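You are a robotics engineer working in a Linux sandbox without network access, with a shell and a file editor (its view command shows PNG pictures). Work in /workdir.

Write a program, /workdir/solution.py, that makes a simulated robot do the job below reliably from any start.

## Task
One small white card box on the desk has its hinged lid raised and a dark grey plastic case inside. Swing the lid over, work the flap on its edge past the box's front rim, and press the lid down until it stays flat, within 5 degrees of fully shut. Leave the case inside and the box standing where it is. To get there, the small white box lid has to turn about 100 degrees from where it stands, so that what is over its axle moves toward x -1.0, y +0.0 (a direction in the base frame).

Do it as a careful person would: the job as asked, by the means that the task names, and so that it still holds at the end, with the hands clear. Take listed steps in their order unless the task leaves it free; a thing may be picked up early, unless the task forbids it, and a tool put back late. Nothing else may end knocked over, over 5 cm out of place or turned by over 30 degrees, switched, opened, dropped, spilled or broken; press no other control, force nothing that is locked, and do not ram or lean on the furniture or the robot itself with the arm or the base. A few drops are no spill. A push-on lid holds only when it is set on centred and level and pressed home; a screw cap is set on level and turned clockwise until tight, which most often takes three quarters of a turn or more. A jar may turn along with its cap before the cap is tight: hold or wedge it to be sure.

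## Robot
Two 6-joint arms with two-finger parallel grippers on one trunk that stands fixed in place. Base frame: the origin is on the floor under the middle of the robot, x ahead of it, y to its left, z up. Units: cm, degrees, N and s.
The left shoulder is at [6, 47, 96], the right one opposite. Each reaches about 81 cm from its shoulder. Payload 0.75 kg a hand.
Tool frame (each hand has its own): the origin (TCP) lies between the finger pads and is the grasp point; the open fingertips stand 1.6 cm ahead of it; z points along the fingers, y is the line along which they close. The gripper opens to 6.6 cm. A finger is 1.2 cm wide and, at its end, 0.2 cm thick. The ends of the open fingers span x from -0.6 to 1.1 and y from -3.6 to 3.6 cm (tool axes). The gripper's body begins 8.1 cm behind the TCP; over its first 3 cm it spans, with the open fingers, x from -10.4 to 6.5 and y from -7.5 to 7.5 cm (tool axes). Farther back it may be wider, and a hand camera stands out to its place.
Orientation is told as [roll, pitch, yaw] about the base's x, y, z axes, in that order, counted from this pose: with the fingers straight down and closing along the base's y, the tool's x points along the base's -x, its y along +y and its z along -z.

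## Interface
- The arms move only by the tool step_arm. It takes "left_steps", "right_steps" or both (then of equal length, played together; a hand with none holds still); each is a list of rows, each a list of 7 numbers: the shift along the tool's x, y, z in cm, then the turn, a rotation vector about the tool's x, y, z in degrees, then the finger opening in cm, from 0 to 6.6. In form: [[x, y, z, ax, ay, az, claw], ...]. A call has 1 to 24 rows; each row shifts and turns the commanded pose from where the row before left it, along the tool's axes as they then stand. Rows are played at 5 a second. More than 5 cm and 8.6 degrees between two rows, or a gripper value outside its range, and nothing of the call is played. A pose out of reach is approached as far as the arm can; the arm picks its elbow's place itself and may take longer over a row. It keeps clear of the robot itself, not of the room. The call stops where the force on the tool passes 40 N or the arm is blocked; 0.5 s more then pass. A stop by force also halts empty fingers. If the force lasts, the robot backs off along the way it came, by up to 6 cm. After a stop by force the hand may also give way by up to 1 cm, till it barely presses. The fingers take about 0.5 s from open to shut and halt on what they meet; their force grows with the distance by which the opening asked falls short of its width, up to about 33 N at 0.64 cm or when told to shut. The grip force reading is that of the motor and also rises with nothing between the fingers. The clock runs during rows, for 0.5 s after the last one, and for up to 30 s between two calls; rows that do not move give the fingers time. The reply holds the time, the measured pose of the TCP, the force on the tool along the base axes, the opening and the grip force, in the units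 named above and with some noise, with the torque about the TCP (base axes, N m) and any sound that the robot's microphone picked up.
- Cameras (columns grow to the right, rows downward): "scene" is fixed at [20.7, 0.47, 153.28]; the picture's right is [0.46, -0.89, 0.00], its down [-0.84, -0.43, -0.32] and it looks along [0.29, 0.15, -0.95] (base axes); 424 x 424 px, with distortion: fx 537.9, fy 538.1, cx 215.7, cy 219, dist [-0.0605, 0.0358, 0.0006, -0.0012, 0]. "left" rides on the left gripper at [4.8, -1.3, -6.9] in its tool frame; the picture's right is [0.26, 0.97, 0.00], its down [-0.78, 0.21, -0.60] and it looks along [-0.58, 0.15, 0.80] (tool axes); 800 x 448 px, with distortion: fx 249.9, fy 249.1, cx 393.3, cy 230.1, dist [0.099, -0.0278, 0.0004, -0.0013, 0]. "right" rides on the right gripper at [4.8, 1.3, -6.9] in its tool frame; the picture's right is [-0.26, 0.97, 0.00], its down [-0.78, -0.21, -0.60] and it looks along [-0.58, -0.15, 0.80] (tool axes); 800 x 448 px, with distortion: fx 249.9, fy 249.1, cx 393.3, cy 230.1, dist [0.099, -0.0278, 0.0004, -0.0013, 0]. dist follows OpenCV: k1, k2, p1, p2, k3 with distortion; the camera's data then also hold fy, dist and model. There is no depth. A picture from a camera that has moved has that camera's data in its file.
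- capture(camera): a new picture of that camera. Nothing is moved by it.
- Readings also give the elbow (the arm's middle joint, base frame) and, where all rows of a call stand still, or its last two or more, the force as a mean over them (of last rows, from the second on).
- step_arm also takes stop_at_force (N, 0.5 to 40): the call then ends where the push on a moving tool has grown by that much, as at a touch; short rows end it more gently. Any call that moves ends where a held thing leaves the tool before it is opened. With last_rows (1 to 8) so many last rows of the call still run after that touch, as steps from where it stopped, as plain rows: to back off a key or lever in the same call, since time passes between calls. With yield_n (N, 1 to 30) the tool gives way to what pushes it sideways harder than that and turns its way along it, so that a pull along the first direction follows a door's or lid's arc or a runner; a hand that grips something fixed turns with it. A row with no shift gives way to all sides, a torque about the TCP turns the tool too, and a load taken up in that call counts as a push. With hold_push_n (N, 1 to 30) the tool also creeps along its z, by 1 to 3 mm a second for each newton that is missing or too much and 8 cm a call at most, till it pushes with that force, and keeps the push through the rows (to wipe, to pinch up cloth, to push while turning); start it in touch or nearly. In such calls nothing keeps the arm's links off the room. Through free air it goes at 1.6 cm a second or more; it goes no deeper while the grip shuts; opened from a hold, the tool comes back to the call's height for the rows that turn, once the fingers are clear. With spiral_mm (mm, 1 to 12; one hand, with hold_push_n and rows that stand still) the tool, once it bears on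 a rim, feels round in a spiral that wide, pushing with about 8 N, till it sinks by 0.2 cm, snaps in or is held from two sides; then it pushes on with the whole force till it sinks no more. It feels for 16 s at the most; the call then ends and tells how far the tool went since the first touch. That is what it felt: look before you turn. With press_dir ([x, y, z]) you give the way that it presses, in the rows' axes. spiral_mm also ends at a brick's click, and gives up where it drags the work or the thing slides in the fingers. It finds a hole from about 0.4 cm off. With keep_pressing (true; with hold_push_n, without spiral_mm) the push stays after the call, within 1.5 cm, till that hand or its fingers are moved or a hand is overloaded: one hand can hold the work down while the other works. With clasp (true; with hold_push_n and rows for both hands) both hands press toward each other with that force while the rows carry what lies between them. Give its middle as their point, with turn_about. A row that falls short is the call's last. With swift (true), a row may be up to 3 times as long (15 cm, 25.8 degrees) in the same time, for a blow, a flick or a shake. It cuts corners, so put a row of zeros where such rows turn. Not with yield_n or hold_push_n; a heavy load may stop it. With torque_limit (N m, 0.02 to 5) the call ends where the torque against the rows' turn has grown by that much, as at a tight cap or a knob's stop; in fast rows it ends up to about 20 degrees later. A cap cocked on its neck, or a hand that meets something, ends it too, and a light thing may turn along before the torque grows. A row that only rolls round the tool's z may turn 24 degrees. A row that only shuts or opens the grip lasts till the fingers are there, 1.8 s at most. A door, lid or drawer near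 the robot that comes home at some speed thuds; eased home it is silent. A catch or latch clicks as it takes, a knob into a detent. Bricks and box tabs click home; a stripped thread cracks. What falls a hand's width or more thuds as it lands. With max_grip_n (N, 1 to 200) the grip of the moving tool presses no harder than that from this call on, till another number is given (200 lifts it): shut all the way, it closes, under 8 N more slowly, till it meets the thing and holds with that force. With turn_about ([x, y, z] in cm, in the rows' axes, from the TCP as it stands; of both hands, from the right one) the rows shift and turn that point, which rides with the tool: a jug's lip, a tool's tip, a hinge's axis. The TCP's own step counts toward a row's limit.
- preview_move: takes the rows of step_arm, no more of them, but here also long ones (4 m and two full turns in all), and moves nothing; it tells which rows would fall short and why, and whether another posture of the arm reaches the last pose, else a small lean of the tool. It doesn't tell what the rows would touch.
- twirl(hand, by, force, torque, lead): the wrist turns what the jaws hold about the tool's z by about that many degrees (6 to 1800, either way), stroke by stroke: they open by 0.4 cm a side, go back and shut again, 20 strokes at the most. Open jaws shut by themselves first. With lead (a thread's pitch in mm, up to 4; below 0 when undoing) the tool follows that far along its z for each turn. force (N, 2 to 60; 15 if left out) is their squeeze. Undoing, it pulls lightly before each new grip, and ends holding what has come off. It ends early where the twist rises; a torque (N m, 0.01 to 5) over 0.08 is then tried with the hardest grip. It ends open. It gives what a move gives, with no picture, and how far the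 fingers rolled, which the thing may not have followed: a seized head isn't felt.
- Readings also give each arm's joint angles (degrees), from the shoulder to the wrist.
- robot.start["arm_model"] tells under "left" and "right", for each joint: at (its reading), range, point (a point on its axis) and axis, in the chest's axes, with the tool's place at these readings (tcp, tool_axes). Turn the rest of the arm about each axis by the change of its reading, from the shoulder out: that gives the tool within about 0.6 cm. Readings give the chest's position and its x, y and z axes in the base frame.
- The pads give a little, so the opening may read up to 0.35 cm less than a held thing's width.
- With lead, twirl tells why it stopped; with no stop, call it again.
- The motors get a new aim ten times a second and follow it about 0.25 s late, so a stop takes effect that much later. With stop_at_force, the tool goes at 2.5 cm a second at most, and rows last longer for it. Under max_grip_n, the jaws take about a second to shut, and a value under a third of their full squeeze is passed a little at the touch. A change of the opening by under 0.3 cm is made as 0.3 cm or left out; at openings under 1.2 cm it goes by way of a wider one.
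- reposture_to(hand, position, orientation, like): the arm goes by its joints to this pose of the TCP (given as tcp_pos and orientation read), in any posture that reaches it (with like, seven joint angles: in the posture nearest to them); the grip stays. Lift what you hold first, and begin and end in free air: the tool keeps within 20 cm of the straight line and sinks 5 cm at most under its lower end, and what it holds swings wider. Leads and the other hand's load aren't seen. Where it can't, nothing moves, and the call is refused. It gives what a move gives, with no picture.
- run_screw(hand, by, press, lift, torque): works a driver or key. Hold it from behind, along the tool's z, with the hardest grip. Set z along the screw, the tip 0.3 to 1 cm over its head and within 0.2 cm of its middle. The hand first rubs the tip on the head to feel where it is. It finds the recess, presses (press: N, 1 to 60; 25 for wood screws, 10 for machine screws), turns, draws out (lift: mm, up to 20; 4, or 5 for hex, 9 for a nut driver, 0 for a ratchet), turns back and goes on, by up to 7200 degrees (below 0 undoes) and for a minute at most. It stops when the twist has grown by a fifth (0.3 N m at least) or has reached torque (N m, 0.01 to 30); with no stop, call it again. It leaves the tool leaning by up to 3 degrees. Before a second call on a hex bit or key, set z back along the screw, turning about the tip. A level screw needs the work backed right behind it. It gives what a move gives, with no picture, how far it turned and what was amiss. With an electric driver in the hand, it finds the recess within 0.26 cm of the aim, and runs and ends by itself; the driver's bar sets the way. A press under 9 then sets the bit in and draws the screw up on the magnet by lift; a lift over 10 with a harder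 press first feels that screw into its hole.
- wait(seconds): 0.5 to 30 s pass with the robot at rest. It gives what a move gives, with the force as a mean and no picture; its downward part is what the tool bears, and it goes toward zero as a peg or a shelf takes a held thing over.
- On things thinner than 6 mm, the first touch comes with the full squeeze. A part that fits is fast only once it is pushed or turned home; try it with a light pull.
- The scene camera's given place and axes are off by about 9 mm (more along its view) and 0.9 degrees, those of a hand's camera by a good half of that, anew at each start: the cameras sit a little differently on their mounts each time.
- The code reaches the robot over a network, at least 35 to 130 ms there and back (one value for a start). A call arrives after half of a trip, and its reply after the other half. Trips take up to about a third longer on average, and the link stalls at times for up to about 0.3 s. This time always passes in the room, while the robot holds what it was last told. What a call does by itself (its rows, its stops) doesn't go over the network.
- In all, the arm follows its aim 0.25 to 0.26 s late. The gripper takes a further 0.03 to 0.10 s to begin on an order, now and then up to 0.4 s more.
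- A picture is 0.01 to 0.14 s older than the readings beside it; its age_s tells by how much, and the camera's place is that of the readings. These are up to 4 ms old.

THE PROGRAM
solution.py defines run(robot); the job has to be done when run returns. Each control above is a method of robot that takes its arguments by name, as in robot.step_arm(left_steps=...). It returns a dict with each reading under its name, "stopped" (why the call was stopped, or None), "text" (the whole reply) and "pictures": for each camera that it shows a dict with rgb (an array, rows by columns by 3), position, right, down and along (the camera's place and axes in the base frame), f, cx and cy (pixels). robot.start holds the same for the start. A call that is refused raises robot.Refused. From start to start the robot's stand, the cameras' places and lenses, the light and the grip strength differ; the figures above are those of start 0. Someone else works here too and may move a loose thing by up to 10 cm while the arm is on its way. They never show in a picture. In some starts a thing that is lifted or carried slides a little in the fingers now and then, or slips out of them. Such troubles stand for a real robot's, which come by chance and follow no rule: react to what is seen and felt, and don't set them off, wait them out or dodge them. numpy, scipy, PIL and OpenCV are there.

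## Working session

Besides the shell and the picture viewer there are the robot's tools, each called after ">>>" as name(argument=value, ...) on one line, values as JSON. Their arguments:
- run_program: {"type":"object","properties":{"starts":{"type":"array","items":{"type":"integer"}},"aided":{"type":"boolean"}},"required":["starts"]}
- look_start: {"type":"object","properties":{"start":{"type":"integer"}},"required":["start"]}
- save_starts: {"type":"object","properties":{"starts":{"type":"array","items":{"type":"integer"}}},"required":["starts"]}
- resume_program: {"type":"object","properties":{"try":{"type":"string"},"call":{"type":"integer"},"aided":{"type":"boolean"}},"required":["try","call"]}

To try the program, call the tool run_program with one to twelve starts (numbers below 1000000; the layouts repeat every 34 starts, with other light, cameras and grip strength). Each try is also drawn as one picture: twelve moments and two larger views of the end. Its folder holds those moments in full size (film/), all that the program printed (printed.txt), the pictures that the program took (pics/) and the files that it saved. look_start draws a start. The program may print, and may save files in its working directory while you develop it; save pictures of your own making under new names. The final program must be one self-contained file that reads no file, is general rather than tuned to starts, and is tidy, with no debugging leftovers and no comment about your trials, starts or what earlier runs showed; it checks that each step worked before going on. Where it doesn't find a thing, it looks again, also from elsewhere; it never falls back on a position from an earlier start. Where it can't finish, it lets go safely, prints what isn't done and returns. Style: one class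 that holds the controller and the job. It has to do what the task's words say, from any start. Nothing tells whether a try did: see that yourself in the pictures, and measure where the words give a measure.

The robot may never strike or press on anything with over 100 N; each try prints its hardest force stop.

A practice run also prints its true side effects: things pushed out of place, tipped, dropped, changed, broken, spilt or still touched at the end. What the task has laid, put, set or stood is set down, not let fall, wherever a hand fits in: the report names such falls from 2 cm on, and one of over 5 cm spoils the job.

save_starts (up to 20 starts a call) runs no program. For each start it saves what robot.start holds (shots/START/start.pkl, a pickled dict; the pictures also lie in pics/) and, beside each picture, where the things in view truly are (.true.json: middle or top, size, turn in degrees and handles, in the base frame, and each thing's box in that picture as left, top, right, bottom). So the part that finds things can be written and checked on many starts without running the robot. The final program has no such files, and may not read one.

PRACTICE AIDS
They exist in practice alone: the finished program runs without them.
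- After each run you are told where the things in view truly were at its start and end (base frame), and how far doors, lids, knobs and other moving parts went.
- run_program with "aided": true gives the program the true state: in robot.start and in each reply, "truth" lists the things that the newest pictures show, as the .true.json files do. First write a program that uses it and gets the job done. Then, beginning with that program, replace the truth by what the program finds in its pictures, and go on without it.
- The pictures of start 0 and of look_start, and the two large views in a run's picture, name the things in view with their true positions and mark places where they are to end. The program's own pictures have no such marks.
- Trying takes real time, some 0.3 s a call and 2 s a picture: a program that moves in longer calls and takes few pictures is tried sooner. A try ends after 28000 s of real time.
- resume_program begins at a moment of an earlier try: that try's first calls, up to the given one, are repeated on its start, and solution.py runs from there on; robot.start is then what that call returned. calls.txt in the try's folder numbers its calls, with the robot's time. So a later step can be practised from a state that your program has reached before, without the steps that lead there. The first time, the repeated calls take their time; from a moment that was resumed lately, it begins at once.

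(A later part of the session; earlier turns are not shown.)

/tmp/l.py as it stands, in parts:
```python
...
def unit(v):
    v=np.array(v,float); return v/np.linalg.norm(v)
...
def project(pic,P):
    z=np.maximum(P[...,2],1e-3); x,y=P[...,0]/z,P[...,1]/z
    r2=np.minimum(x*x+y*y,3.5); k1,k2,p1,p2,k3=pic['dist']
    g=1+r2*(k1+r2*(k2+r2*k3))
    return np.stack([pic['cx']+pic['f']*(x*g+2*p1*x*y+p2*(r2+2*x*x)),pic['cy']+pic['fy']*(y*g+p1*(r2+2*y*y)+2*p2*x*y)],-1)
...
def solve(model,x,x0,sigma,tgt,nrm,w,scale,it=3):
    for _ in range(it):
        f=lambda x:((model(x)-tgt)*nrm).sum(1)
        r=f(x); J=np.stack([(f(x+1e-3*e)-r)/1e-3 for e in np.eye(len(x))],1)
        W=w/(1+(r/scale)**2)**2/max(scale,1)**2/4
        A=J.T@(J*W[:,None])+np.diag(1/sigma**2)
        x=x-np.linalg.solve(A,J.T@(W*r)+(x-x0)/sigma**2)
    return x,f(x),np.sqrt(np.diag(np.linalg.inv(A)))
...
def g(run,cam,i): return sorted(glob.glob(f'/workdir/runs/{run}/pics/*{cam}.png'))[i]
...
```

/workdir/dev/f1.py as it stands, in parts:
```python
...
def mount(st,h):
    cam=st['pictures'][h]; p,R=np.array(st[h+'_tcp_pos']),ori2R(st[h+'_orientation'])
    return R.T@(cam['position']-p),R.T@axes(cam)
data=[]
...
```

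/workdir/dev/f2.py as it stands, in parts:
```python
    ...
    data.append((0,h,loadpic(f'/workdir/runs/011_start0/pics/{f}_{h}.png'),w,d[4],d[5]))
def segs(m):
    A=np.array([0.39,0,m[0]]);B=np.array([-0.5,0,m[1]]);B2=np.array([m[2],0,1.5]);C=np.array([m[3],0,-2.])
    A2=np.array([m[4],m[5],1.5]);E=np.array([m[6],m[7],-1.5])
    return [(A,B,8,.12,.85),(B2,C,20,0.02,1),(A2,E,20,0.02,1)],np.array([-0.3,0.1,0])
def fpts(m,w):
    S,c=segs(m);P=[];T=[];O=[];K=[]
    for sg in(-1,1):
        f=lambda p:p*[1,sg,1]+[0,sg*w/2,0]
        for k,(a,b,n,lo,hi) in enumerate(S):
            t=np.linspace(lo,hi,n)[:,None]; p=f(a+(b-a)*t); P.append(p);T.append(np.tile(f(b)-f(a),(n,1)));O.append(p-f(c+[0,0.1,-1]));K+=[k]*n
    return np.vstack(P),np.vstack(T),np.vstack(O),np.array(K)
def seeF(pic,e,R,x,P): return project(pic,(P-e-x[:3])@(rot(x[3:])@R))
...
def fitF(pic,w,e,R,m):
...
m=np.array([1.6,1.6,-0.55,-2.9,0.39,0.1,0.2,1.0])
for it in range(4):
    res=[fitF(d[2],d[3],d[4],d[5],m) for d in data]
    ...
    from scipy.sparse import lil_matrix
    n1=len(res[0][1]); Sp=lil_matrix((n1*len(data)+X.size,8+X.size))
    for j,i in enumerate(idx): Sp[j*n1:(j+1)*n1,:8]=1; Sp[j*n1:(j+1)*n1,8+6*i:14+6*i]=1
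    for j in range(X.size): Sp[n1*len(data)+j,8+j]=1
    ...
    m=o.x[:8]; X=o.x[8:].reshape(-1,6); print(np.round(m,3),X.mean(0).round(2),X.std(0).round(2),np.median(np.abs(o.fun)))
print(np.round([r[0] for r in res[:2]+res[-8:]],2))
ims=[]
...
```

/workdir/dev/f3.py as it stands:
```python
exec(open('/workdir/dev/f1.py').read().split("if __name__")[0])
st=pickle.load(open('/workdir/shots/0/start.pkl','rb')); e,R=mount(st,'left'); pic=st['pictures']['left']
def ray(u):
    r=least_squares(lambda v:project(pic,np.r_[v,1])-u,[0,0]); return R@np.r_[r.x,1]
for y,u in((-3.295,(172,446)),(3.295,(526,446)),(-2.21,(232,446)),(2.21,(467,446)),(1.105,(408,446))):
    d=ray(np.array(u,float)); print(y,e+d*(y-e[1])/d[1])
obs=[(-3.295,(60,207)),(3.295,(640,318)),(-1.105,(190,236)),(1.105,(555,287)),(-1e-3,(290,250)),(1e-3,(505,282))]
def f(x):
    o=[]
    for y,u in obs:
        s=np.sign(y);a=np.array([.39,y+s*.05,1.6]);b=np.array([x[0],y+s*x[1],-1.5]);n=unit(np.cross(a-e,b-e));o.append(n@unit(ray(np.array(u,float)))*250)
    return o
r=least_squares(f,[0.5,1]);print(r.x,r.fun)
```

```bash
cd /workdir; cat >> dev/f3.py <<'EOF'
print()
obs=[(-3.295,(172,446)),(3.295,(526,446)),(-2.21,(232,446)),(2.21,(467,446)),(1.105,(408,446)),(-1.105,(293,446))]
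def f(x):
    o=[]
    for y,u in obs:
        s=np.sign(y);a=np.array([-.55,y,1.56]);b=np.array([x[0],y+s*x[1],-1.5]);n=unit(np.cross(a-e,b-e));o.append(n@unit(ray(np.array(u,float)))*250)
    return o
r=least_squares(f,[-1,0]);print(r.x,r.fun)
EOF
python3 dev/f3.py
sed -i 's/^m=np.array.*/m=np.array([1.62,1.58,-0.55,-1.0,0.39,0.05,0.95,1.5,0,0])/; s/B2=np.array(\[m\[2\],0,1.5\]);C=np.array(\[m\[3\],0,-2.\])/B2=np.array([m[2],m[8],1.5]);C=np.array([m[3],m[9],-2.])/; s/v\[:8\]/v[:10]/; s/v\[8:\]/v[10:]/; s/,8+X.size/,10+X.size/; s/,:8\]=1/,:10]=1/; s/8+6\*i:14+6\*i/10+6*i:16+6*i/; s/,8+j\]/,10+j]/; s/o.x\[:8\]/o.x[:10]/; s/o.x\[8:\]/o.x[10:]/' dev/f2.py; time python3 dev/f2.py
```

```text
-3.295 [-1.26749601 -3.295      -5.58970541]
3.295 [-1.39153369  3.295      -5.17428531]
-2.21 [-0.06162417 -2.21       -5.8470646 ]
2.21 [-1.96658584  2.21       -5.13258577]
1.105 [-2.83128179  1.105      -5.0080082 ]
[0.95160657 1.5116864 ] [-0.75465613  4.86990276  5.71234269 -3.55445339 -3.98559078  1.57452927]

[-1.42749288  0.15730637] [ 1.89291751 -9.55079545  3.67554807  2.50767154 13.83104184  2.18379911]
0 [ 1.62  1.58 -0.55 -1.    0.39  0.05  0.95  1.5   0.    0.  ] [71, 47, 47, 27, 64, 39, 59, 47, 72, 40, 50, 36, 48, 46, 46, 32, 69, 24, 75, 41, 58, 33, 60, 43, 68, 41, 55, 38, 76, 38, 71, 30, 71, 23, 71, 24, 66, 24, 46, 21, 71, 34, 60, 34, 54, 41, 64, 27, 47, 41, 74, 31, 57, 43, 63, 39, 53, 42, 73, 22, 54, 46, 19, 38, 73, 35, 69, 32, 76, 63, 57, 38, 72, 80, 44, 21]
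[ 1.562  1.573 -0.532 -1.049  0.385  0.076  0.952  1.489 -0.028  0.012] [-0.58  0.06  0.14  0.11 -0.06  0.02] [0.37 0.25 0.5  0.32 0.27 0.37] 0.11666617103475506
1 [ 1.562  1.573 -0.532 -1.049  0.385  0.076  0.952  1.489 -0.028  0.012] [70, 47, 48, 28, 71, 42, 61, 45, 74, 38, 56, 37, 49, 43, 51, 35, 69, 25, 76, 41, 62, 35, 59, 42, 74, 42, 74, 42, 78, 40, 70, 29, 71, 32, 73, 25, 71, 23, 47, 32, 70, 35, 64, 35, 45, 44, 71, 28, 47, 44, 74, 32, 62, 43, 58, 38, 57, 42, 76, 24, 53, 42, 25, 38, 74, 34, 65, 35, 76, 67, 56, 38, 72, 78, 47, 21]
[ 1.545  1.56  -0.55  -1.109  0.382  0.086  0.954  1.473 -0.035  0.026] [-0.54  0.03  0.06  0.1  -0.05  0.01] [0.36 0.24 0.45 0.38 0.29 0.33] 0.11592899153441061
2 [ 1.545  1.56  -0.55  -1.109  0.382  0.086  0.954  1.473 -0.035  0.026] [70, 46, 51, 29, 72, 42, 63, 45, 73, 39, 61, 38, 59, 45, 56, 38, 69, 25, 77, 42, 66, 35, 69, 41, 72, 41, 75, 38, 78, 41, 76, 27, 71, 32, 77, 25, 68, 22, 48, 32, 78, 36, 69, 33, 47, 47, 73, 26, 48, 44, 74, 32, 66, 42, 65, 36, 59, 42, 78, 25, 61, 44, 29, 38, 75, 33, 66, 36, 78, 71, 57, 38, 81, 79, 47, 21]
[ 1.522  1.542 -0.587 -1.196  0.385  0.082  0.961  1.451 -0.026  0.051] [-0.51  0.01 -0.03  0.11 -0.02  0.06] [0.35 0.25 0.42 0.43 0.3  0.29] 0.11326575182138714
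3 [ 1.522  1.542 -0.587 -1.196  0.385  0.082  0.961  1.451 -0.026  0.051] [74, 45, 53, 28, 74, 42, 66, 45, 73, 38, 65, 39, 60, 45, 59, 39, 70, 34, 82, 42, 67, 33, 69, 42, 80, 41, 74, 39, 79, 41, 74, 24, 75, 31, 78, 31, 76, 34, 51, 33, 78, 35, 69, 35, 52, 47, 75, 27, 50, 44, 74, 32, 69, 42, 69, 36, 60, 42, 77, 25, 69, 44, 37, 37, 77, 33, 69, 36, 83, 71, 57, 38, 82, 84, 48, 21]
[ 1.494  1.512 -0.612 -1.323  0.388  0.067  0.97   1.413 -0.016  0.087] [-0.5   0.02 -0.05  0.16 -0.02  0.1 ] [0.37 0.26 0.42 0.45 0.32 0.24] 0.11659821336556186
[[-0.05  0.09 -0.16  0.42  0.29  0.46]
 [-0.69 -0.16 -0.19  0.1  -0.33 -0.14]
 [-0.01  0.13 -0.14  0.47 -0.    0.7 ]
 [-0.01 -0.02 -0.14 -0.14 -0.04  0.24]
 [-0.06 -0.01 -0.03 -0.16 -0.08  0.09]
 [-0.01 -0.04  0.   -0.29 -0.15  0.08]
 [-0.42 -0.33 -0.93  0.33 -0.23 -0.61]
 [-0.63 -0.32 -0.07 -1.05 -0.77 -0.39]
 [-0.72 -0.09 -0.05  0.16 -0.35 -0.09]
 [-0.16 -0.62 -0.12  0.38 -0.38 -0.04]]
real	1m12.411s
user	1m10.371s
sys	0m2.866s
```

View /tmp/m.png

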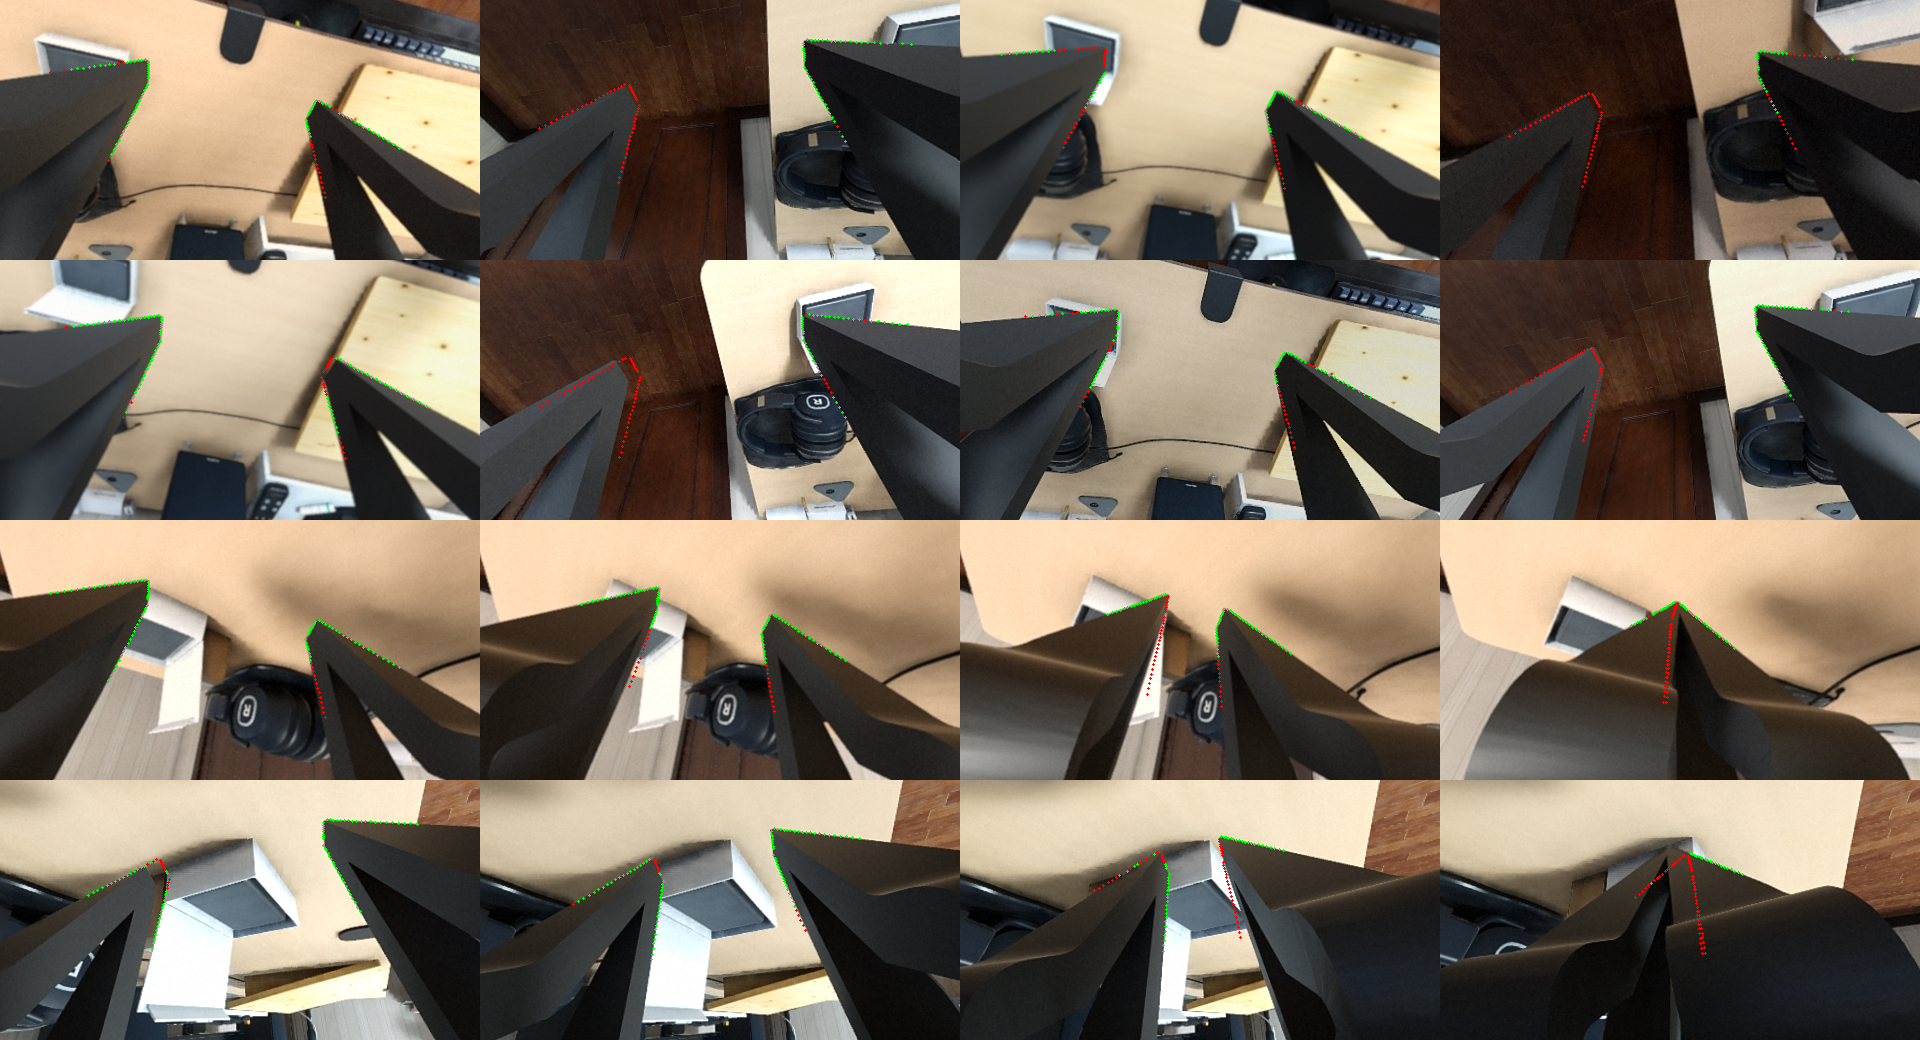

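```bash
cd /workdir; python3 - <<'EOF'
s=open('dev/f2.py').read()
a=s.index('def segs'); b=s.index('def fpts')
s=s[:a]+'''def segs(m):
    A=np.array([0.89,m[0],m[1]]);B=np.array([-0.05,m[2],m[3]]);B2=np.array([m[4],m[5],1.5]);C=np.array([m[6],m[7],-2.])
    A2=np.array([m[8],m[9],1.5]);E=np.array([m[10],m[11],-1.5])
    return [(A,B,8,.15,.85),(B2,C,20,0.04,1),(A2,E,20,0.03,1)],np.array([0.3,0.1,0])
'''+s[b:]
a=s.index('m=np.array([1.62'); b=s.index('print(np.round([r[0] for r in res[:2]')
s=s[:a]+'''m=np.array([0,1.6,0,1.6,-0.1,0,-1.15,0.17,0.89,0.07,1.46,1.45])
for it in range(5):
    res=[fitF(d[2],d[3],d[4],d[5],m) for d in data]
    print(it,[int(((np.abs(r[1])<1)&(r[2]>0.1)).sum()) for r in res])
    X=np.array([r[0] for r in res]); use=[i for i,r in enumerate(res) if min(((np.abs(r[1])<2)&(r[2]>0.1))[:48].sum(),((np.abs(r[1])<2)&(r[2]>0.1))[48:].sum())>22]
    N=len(use)
    for k in range(6):
        Hm=np.zeros((12+6*N,)*2); g=np.zeros(12+6*N); rs=[]
        for j,i in enumerate(use):
            d,r=data[i],res[i]
            f=lambda v:((seeF(d[2],d[4],d[5],v[12:],fpts(v[:12],d[3])[0])-r[3])*r[4]).sum(1)
            v=np.r_[m,X[i]]; e=f(v); J=np.stack([(f(v+1e-3*q)-e)/1e-3 for q in np.eye(18)],1)
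            W=np.minimum(r[2]*3,1)/(1+(e/(2 if k<2 else 0.7))**2)**2/0.5**2; ix=np.r_[np.arange(12),12+6*j+np.arange(6)]
            Hm[np.ix_(ix,ix)]+=J.T@(J*W[:,None]); g[ix]+=J.T@(W*e); rs+=list(np.abs(e[r[2]>.1]))
            p=1/np.array([.4,.4,.4,.5,.5,.5])**2; Hm[ix[12:],ix[12:]]+=p; g[ix[12:]]+=p*X[i]
        Hm[np.arange(12),np.arange(12)]+=1
        dx=-np.linalg.solve(Hm,g); m=m+dx[:12]; X[use]+=dx[12:].reshape(-1,6)
    print(N,np.round(m,3).tolist(),X[use].mean(0).round(2),X[use].std(0).round(2),np.median(rs))
'''+s[b:]
open('dev/f2.py','w').write(s)
EOF
time python3 dev/f2.py
```

```text
0 [84, 44, 65, 27, 79, 35, 81, 45, 84, 35, 76, 30, 72, 44, 66, 35, 80, 30, 91, 38, 79, 32, 88, 40, 86, 39, 80, 36, 88, 40, 85, 26, 84, 29, 92, 28, 82, 33, 63, 26, 80, 31, 78, 32, 67, 42, 86, 26, 64, 41, 91, 31, 81, 40, 82, 35, 73, 42, 94, 23, 77, 42, 48, 35, 93, 32, 76, 33, 79, 73, 54, 38, 70, 76, 50, 21]
33 [-0.084, 1.283, -0.11, 1.228, 0.077, -0.118, -1.099, 0.189, 0.907, -0.041, 1.554, 1.124] [ 0.    0.02  0.02 -0.04  0.   -0.08] [0.33 0.27 0.46 0.29 0.3  0.34] 0.11034443746911661
1 [87, 42, 64, 23, 90, 41, 78, 46, 83, 35, 70, 35, 72, 42, 69, 40, 82, 24, 94, 40, 79, 29, 86, 38, 89, 40, 86, 37, 90, 40, 86, 29, 91, 29, 92, 27, 82, 33, 61, 32, 87, 35, 82, 32, 67, 45, 88, 27, 66, 41, 90, 33, 82, 40, 81, 34, 76, 41, 93, 31, 75, 41, 45, 35, 92, 34, 82, 37, 84, 83, 56, 37, 82, 91, 48, 23]
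33 [-0.072, 1.3, -0.091, 1.266, 0.04, -0.101, -1.132, 0.202, 0.882, 0.002, 1.531, 1.173] [ 0.    0.02  0.01 -0.04  0.   -0.09] [0.33 0.27 0.47 0.3  0.28 0.34] 0.10340114745538219
2 [88, 44, 63, 26, 92, 41, 78, 45, 83, 35, 75, 31, 71, 44, 72, 39, 83, 22, 93, 39, 79, 30, 88, 39, 92, 39, 86, 39, 91, 40, 87, 28, 88, 29, 93, 28, 85, 33, 62, 32, 90, 35, 82, 33, 66, 45, 90, 28, 65, 43, 92, 33, 83, 40, 81, 35, 75, 41, 93, 34, 75, 42, 55, 37, 92, 35, 83, 37, 85, 85, 56, 38, 83, 91, 50, 22]
33 [-0.05, 1.358, -0.071, 1.321, -0.013, -0.076, -1.188, 0.229, 0.866, 0.05, 1.509, 1.236] [-0.    0.01  0.01 -0.04  0.   -0.08] [0.33 0.27 0.47 0.29 0.29 0.34] 0.10075101978570661
3 [87, 43, 64, 27, 93, 42, 81, 45, 87, 35, 76, 34, 75, 44, 72, 39, 86, 23, 94, 40, 79, 30, 89, 40, 92, 38, 88, 40, 92, 41, 89, 33, 90, 29, 94, 31, 85, 35, 63, 31, 90, 35, 84, 33, 65, 46, 90, 28, 67, 42, 93, 31, 85, 40, 83, 35, 78, 42, 93, 32, 77, 44, 54, 37, 94, 33, 83, 36, 85, 84, 56, 38, 83, 90, 51, 22]
33 [-0.07, 1.308, -0.093, 1.265, 0.039, -0.101, -1.14, 0.206, 0.881, 0.01, 1.527, 1.187] [ 0.    0.02  0.01 -0.04  0.   -0.08] [0.33 0.27 0.47 0.29 0.3  0.34] 0.09929212634992558
4 [87, 45, 64, 25, 92, 41, 79, 45, 84, 36, 74, 33, 71, 44, 72, 40, 83, 31, 93, 40, 78, 32, 87, 39, 92, 38, 86, 40, 91, 41, 87, 29, 87, 30, 93, 29, 85, 33, 62, 32, 90, 35, 84, 31, 67, 45, 90, 28, 65, 42, 93, 33, 83, 40, 81, 36, 76, 41, 93, 35, 76, 42, 55, 37, 92, 34, 83, 39, 85, 85, 56, 38, 82, 91, 49, 22]
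33 [-0.06, 1.331, -0.083, 1.291, 0.016, -0.09, -1.161, 0.215, 0.874, 0.025, 1.522, 1.197] [-0.    0.01  0.01 -0.04  0.   -0.09] [0.33 0.27 0.47 0.3  0.29 0.34] 0.10498566081273109
[[ 0.44  0.   -0.15 -0.1   0.09  0.18]
 [-0.22 -0.15 -0.12  0.16 -0.39 -0.07]
 [ 0.45  0.05 -0.15  0.04  0.02  0.38]
 [ 0.41  0.06 -0.09  0.14  0.05  0.31]
 [ 0.25  0.08  0.12  0.28  0.32 -0.04]
 [ 0.23  0.1   0.11  0.32  0.59 -0.02]
 [-0.   -0.26 -0.77  0.5  -0.2  -0.39]
 [-0.26 -0.13  0.04 -0.08 -0.48  0.33]
 [-0.38 -0.13  0.13  0.07 -0.07 -0.01]
 [ 0.11 -0.71  0.01 -0.14  0.18  0.11]]
real	0m33.493s
user	0m29.235s
sys	0m4.328s
```

View /tmp/m.png

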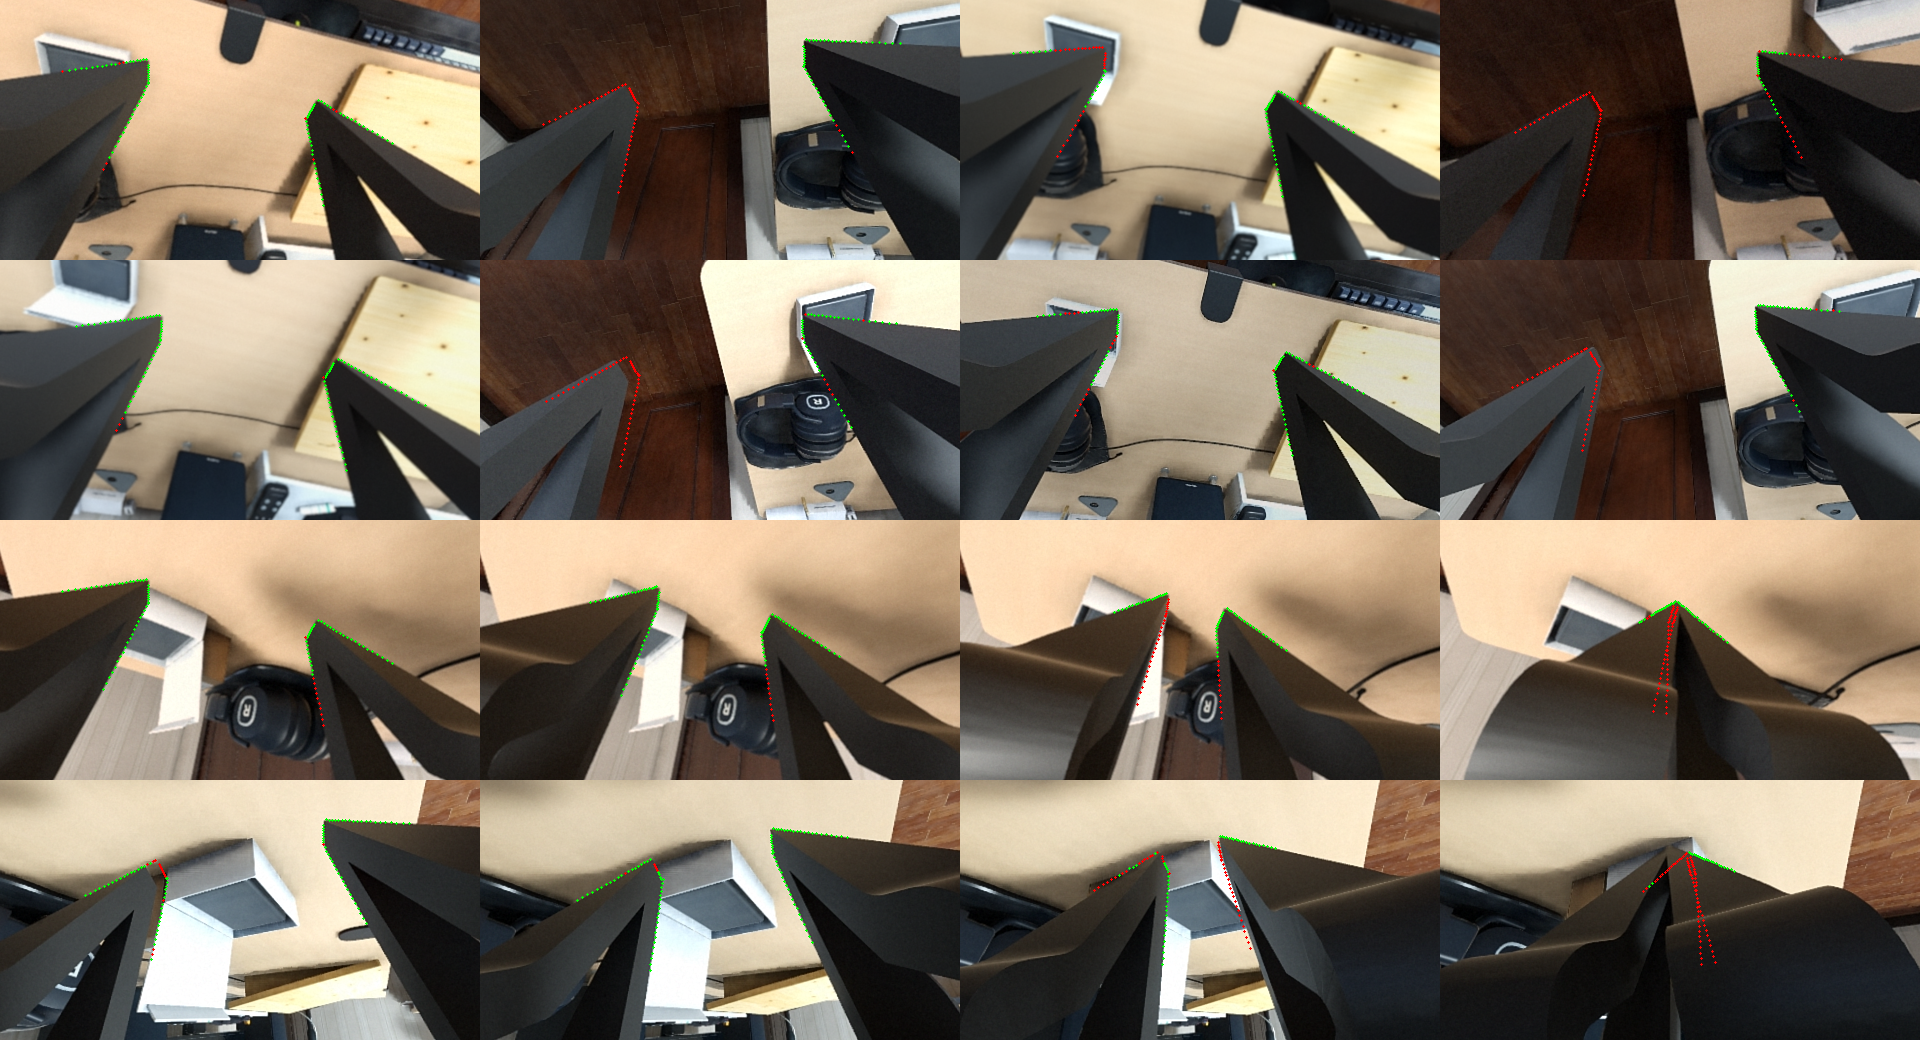

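```bash
cd /workdir; python3 - <<'EOF'
s=open('dev/f2.py').read()
s=s.replace("Hm[np.arange(12),np.arange(12)]+=1","Hm[np.arange(12),np.arange(12)]+=1\n        for q in (0,2,5): Hm[q,q]+=1e8; g[q]+=1e8*m[q]")
s=s.replace("for it in range(5)","for it in range(4)").replace("m=np.array([0,1.6,0,1.6,-0.1,0,-1.15,0.17,0.89,0.07,1.46,1.45])","m=np.array([0,1.5,0,1.5,-0.05,0,-1.25,0.25,0.89,0.1,1.46,1.35])")
open('dev/f2.py','w').write(s)
EOF
time python3 dev/f2.py
```

```text
0 [86, 43, 63, 23, 84, 42, 80, 44, 86, 33, 77, 36, 74, 45, 67, 35, 83, 25, 94, 38, 76, 31, 89, 39, 92, 38, 87, 41, 92, 39, 89, 31, 85, 33, 93, 31, 84, 35, 64, 31, 89, 36, 81, 33, 69, 46, 90, 27, 63, 39, 94, 30, 84, 39, 84, 34, 73, 42, 93, 25, 77, 45, 45, 37, 93, 32, 76, 37, 85, 84, 55, 38, 74, 91, 52, 21]
35 [0.0, 1.534, -0.0, 1.549, -0.146, -0.0, -1.323, 0.307, 0.857, 0.21, 1.502, 1.386] [ 0.   -0.02  0.04 -0.04  0.01 -0.06] [0.35 0.27 0.51 0.29 0.28 0.35] 0.10483920283042025
1 [85, 44, 64, 25, 91, 43, 79, 45, 87, 36, 77, 33, 74, 44, 72, 39, 84, 23, 93, 41, 78, 30, 89, 39, 92, 38, 85, 41, 93, 38, 88, 31, 88, 29, 93, 32, 84, 34, 64, 30, 90, 36, 84, 33, 69, 47, 89, 24, 65, 41, 94, 31, 83, 39, 82, 35, 79, 42, 93, 32, 78, 44, 57, 37, 92, 32, 80, 36, 84, 84, 55, 38, 81, 89, 33, 22]
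34 [0.0, 1.526, -0.0, 1.542, -0.159, -0.0, -1.328, 0.303, 0.848, 0.191, 1.492, 1.362] [ 0.   -0.    0.01 -0.02  0.   -0.04] [0.34 0.27 0.5  0.32 0.28 0.34] 0.09427175964705184
2 [86, 44, 64, 26, 92, 43, 79, 45, 87, 34, 77, 35, 74, 43, 70, 41, 85, 23, 93, 39, 82, 30, 89, 40, 91, 37, 85, 39, 91, 41, 88, 32, 88, 28, 93, 32, 85, 34, 63, 30, 90, 35, 84, 34, 67, 46, 90, 29, 66, 41, 95, 31, 84, 39, 83, 35, 78, 43, 92, 30, 77, 45, 58, 37, 93, 31, 82, 36, 85, 84, 55, 37, 81, 88, 32, 22]
33 [0.0, 1.502, -0.0, 1.517, -0.167, -0.0, -1.344, 0.307, 0.822, 0.205, 1.463, 1.386] [-0.   -0.    0.01 -0.02  0.   -0.04] [0.34 0.28 0.48 0.29 0.29 0.33] 0.09672756428634385
3 [86, 44, 64, 27, 92, 43, 80, 45, 87, 34, 76, 35, 74, 44, 71, 40, 85, 31, 93, 40, 81, 30, 89, 40, 91, 37, 85, 40, 91, 40, 87, 31, 89, 29, 93, 33, 85, 34, 63, 30, 91, 35, 85, 34, 67, 46, 90, 29, 66, 41, 95, 31, 84, 40, 82, 35, 78, 43, 93, 31, 77, 44, 58, 37, 92, 31, 82, 38, 85, 84, 55, 38, 82, 88, 33, 22]
33 [0.0, 1.497, -0.0, 1.509, -0.165, -0.0, -1.342, 0.307, 0.821, 0.207, 1.461, 1.391] [ 0.   -0.    0.01 -0.02  0.   -0.03] [0.34 0.27 0.48 0.29 0.29 0.34] 0.09663631503758854
[[ 0.45 -0.02 -0.14 -0.09  0.08  0.24]
 [-0.27 -0.15 -0.08  0.06 -0.3  -0.32]
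 [ 0.47  0.02 -0.14  0.03 -0.03  0.39]
 [ 0.46  0.03 -0.19  0.17  0.14  0.38]
 [ 0.45 -0.01 -0.24  0.12  0.31  0.06]
 [ 0.27  0.04  0.14  0.34  0.73 -0.  ]
 [-0.01 -0.24 -0.77  0.49 -0.18 -0.38]
 [-0.22 -0.08 -0.06 -0.03 -0.47  0.33]
 [-0.42  0.28 -0.21 -0.06 -0.1  -0.06]
 [ 0.12 -0.61  0.01 -0.12  0.18  0.1 ]]
real	0m26.183s
user	0m23.647s
sys	0m3.379s
```

```bash
cd /workdir; python3 - <<'EOF'
import cv2,json,numpy as np
ims=[]
for n in range(32):
    im=cv2.imread(f'shots/{n}/pics/000_scene.png'); T={t['name']:t for t in json.load(open(f'shots/{n}/pics/000_scene.true.json'))['things']}
    b=T.get('small white box',{}).get('box',[200,200,200,200]); cx,cy=(b[0]+b[2])//2,(b[1]+b[3])//2-8
    im=cv2.copyMakeBorder(im,100,100,100,100,0)[cy+40:cy+160,cx+40:cx+160]
    ims.append(cv2.resize(im,None,fx=2,fy=2,interpolation=cv2.INTER_CUBIC))
cv2.imwrite('/tmp/m.png',np.vstack([np.hstack(ims[i:i+8]) for i in range(0,32,8)]))
EOF
```

```text
(no output)
```

View /tmp/m.png

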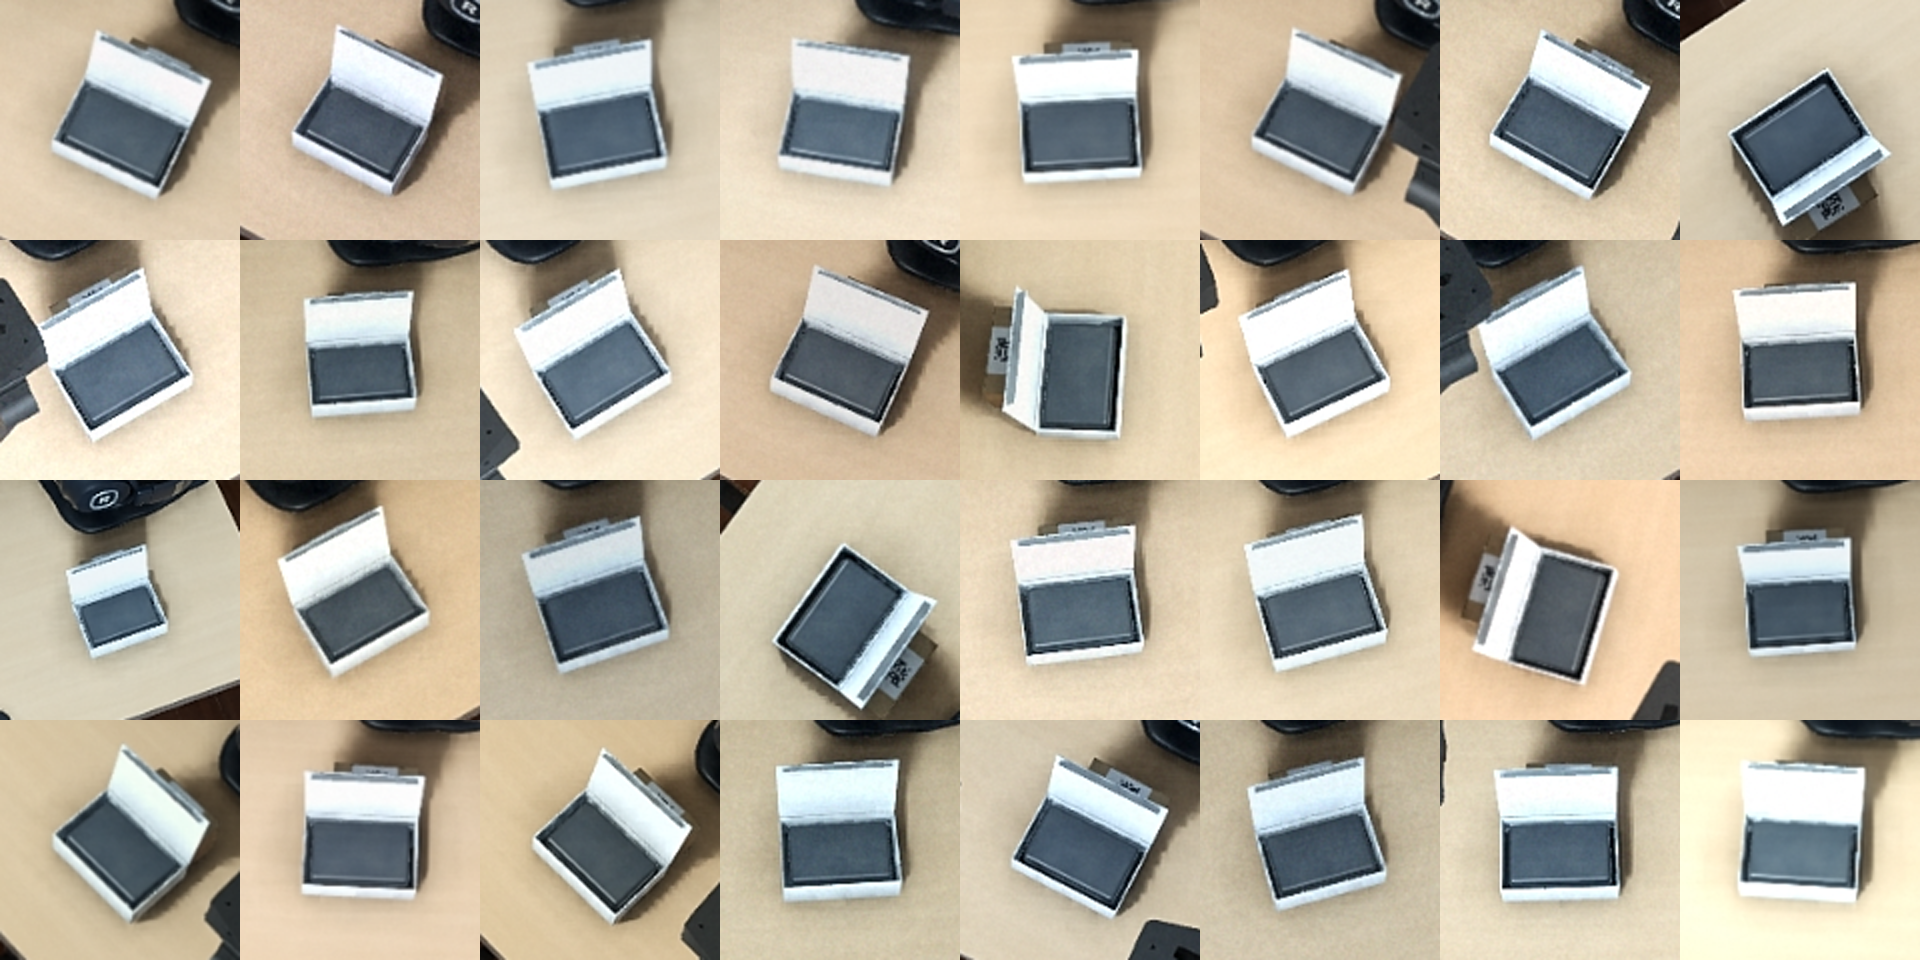

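```bash
cd /workdir; cat > dev/k1.py <<'EOF'
exec(open('/workdir/dev/f1.py').read().split("if __name__")[0])
st=pickle.load(open('/workdir/shots/0/start.pkl','rb')); e,R=mount(st,'left'); pic=st['pictures']['left']; e=e+[.46,0,-.16]
for obs in ([(-1.105,(150,232)),(-1e-3,(245,247)),(1e-3,(530,284)),(1.105,(600,288))],[(-1.105,(30,362)),(-1e-3,(181,390)),(1e-3,(636,400)),(1.105,(716,408))],[(-1.105,(70,275)),(-1e-3,(200,290)),(1e-3,(600,325)),(1.105,(680,330))],[(-1.105,(195,236)),(-1e-3,(290,250)),(1e-3,(505,282)),(1.105,(555,287))]):
    f=lambda x:np.concatenate([project(pic,(np.array([x[0],y+np.sign(y)*x[1],x[2]])-e)@R)-u for y,u in obs])
    r=least_squares(f,[2,2,-3]); print(r.x,r.fun.round())
EOF
python3 dev/k1.py; python3 - <<'EOF'
import pickle
st=pickle.load(open('/workdir/shots/0/start.pkl','rb'))
print({k:(v if k!='rgb' else v.shape) for k,v in st['pictures']['left'].items()}); print(list(st))
EOF
```

```text
[ 1.51694434  3.37566778 -3.26679536] [ 18.  -8.  -8. -11.  17.  12.  -9.  17.]
[ 2.30070448  2.54010147 -5.92230345] [  4.  -9.   0. -23.   2.  22.  -5.  23.]
[ 2.28165946  3.0352705  -4.87309833] [ 14. -16.  -4. -15.  11.  20.  -9.  26.]
[ 1.29920998  2.76392504 -3.03156171] [ 22.  -4. -13.  -7.   9.   7.   0.  10.]
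{'position': array([ 32.28,  18.27, 102.91]), 'right': array([-0.2569,  0.9663,  0.0112]), 'down': array([0.7812, 0.2009, 0.591 ]), 'along': array([ 0.5689,  0.1607, -0.8066]), 'f': 249.9, 'cx': 393.3, 'cy': 230.1, 'fy': 249.1, 'dist': array([ 0.099 , -0.0278,  0.0004, -0.0013,  0.    ]), 'model': 'radial', 'age_s': 0.047, 'rgb': (448, 800, 3)}
['stopped', 'text', 't', 'left_tcp_pos', 'left_orientation', 'left_force', 'left_torque', 'left_gripper_width', 'left_grasp_force', 'left_joint angles', 'left_elbow', 'right_tcp_pos', 'right_orientation', 'right_force', 'right_torque', 'right_gripper_width', 'right_grasp_force', 'right_joint angles', 'right_elbow', 'chest position', 'chest axes', 'pictures', 'arm_model']
```

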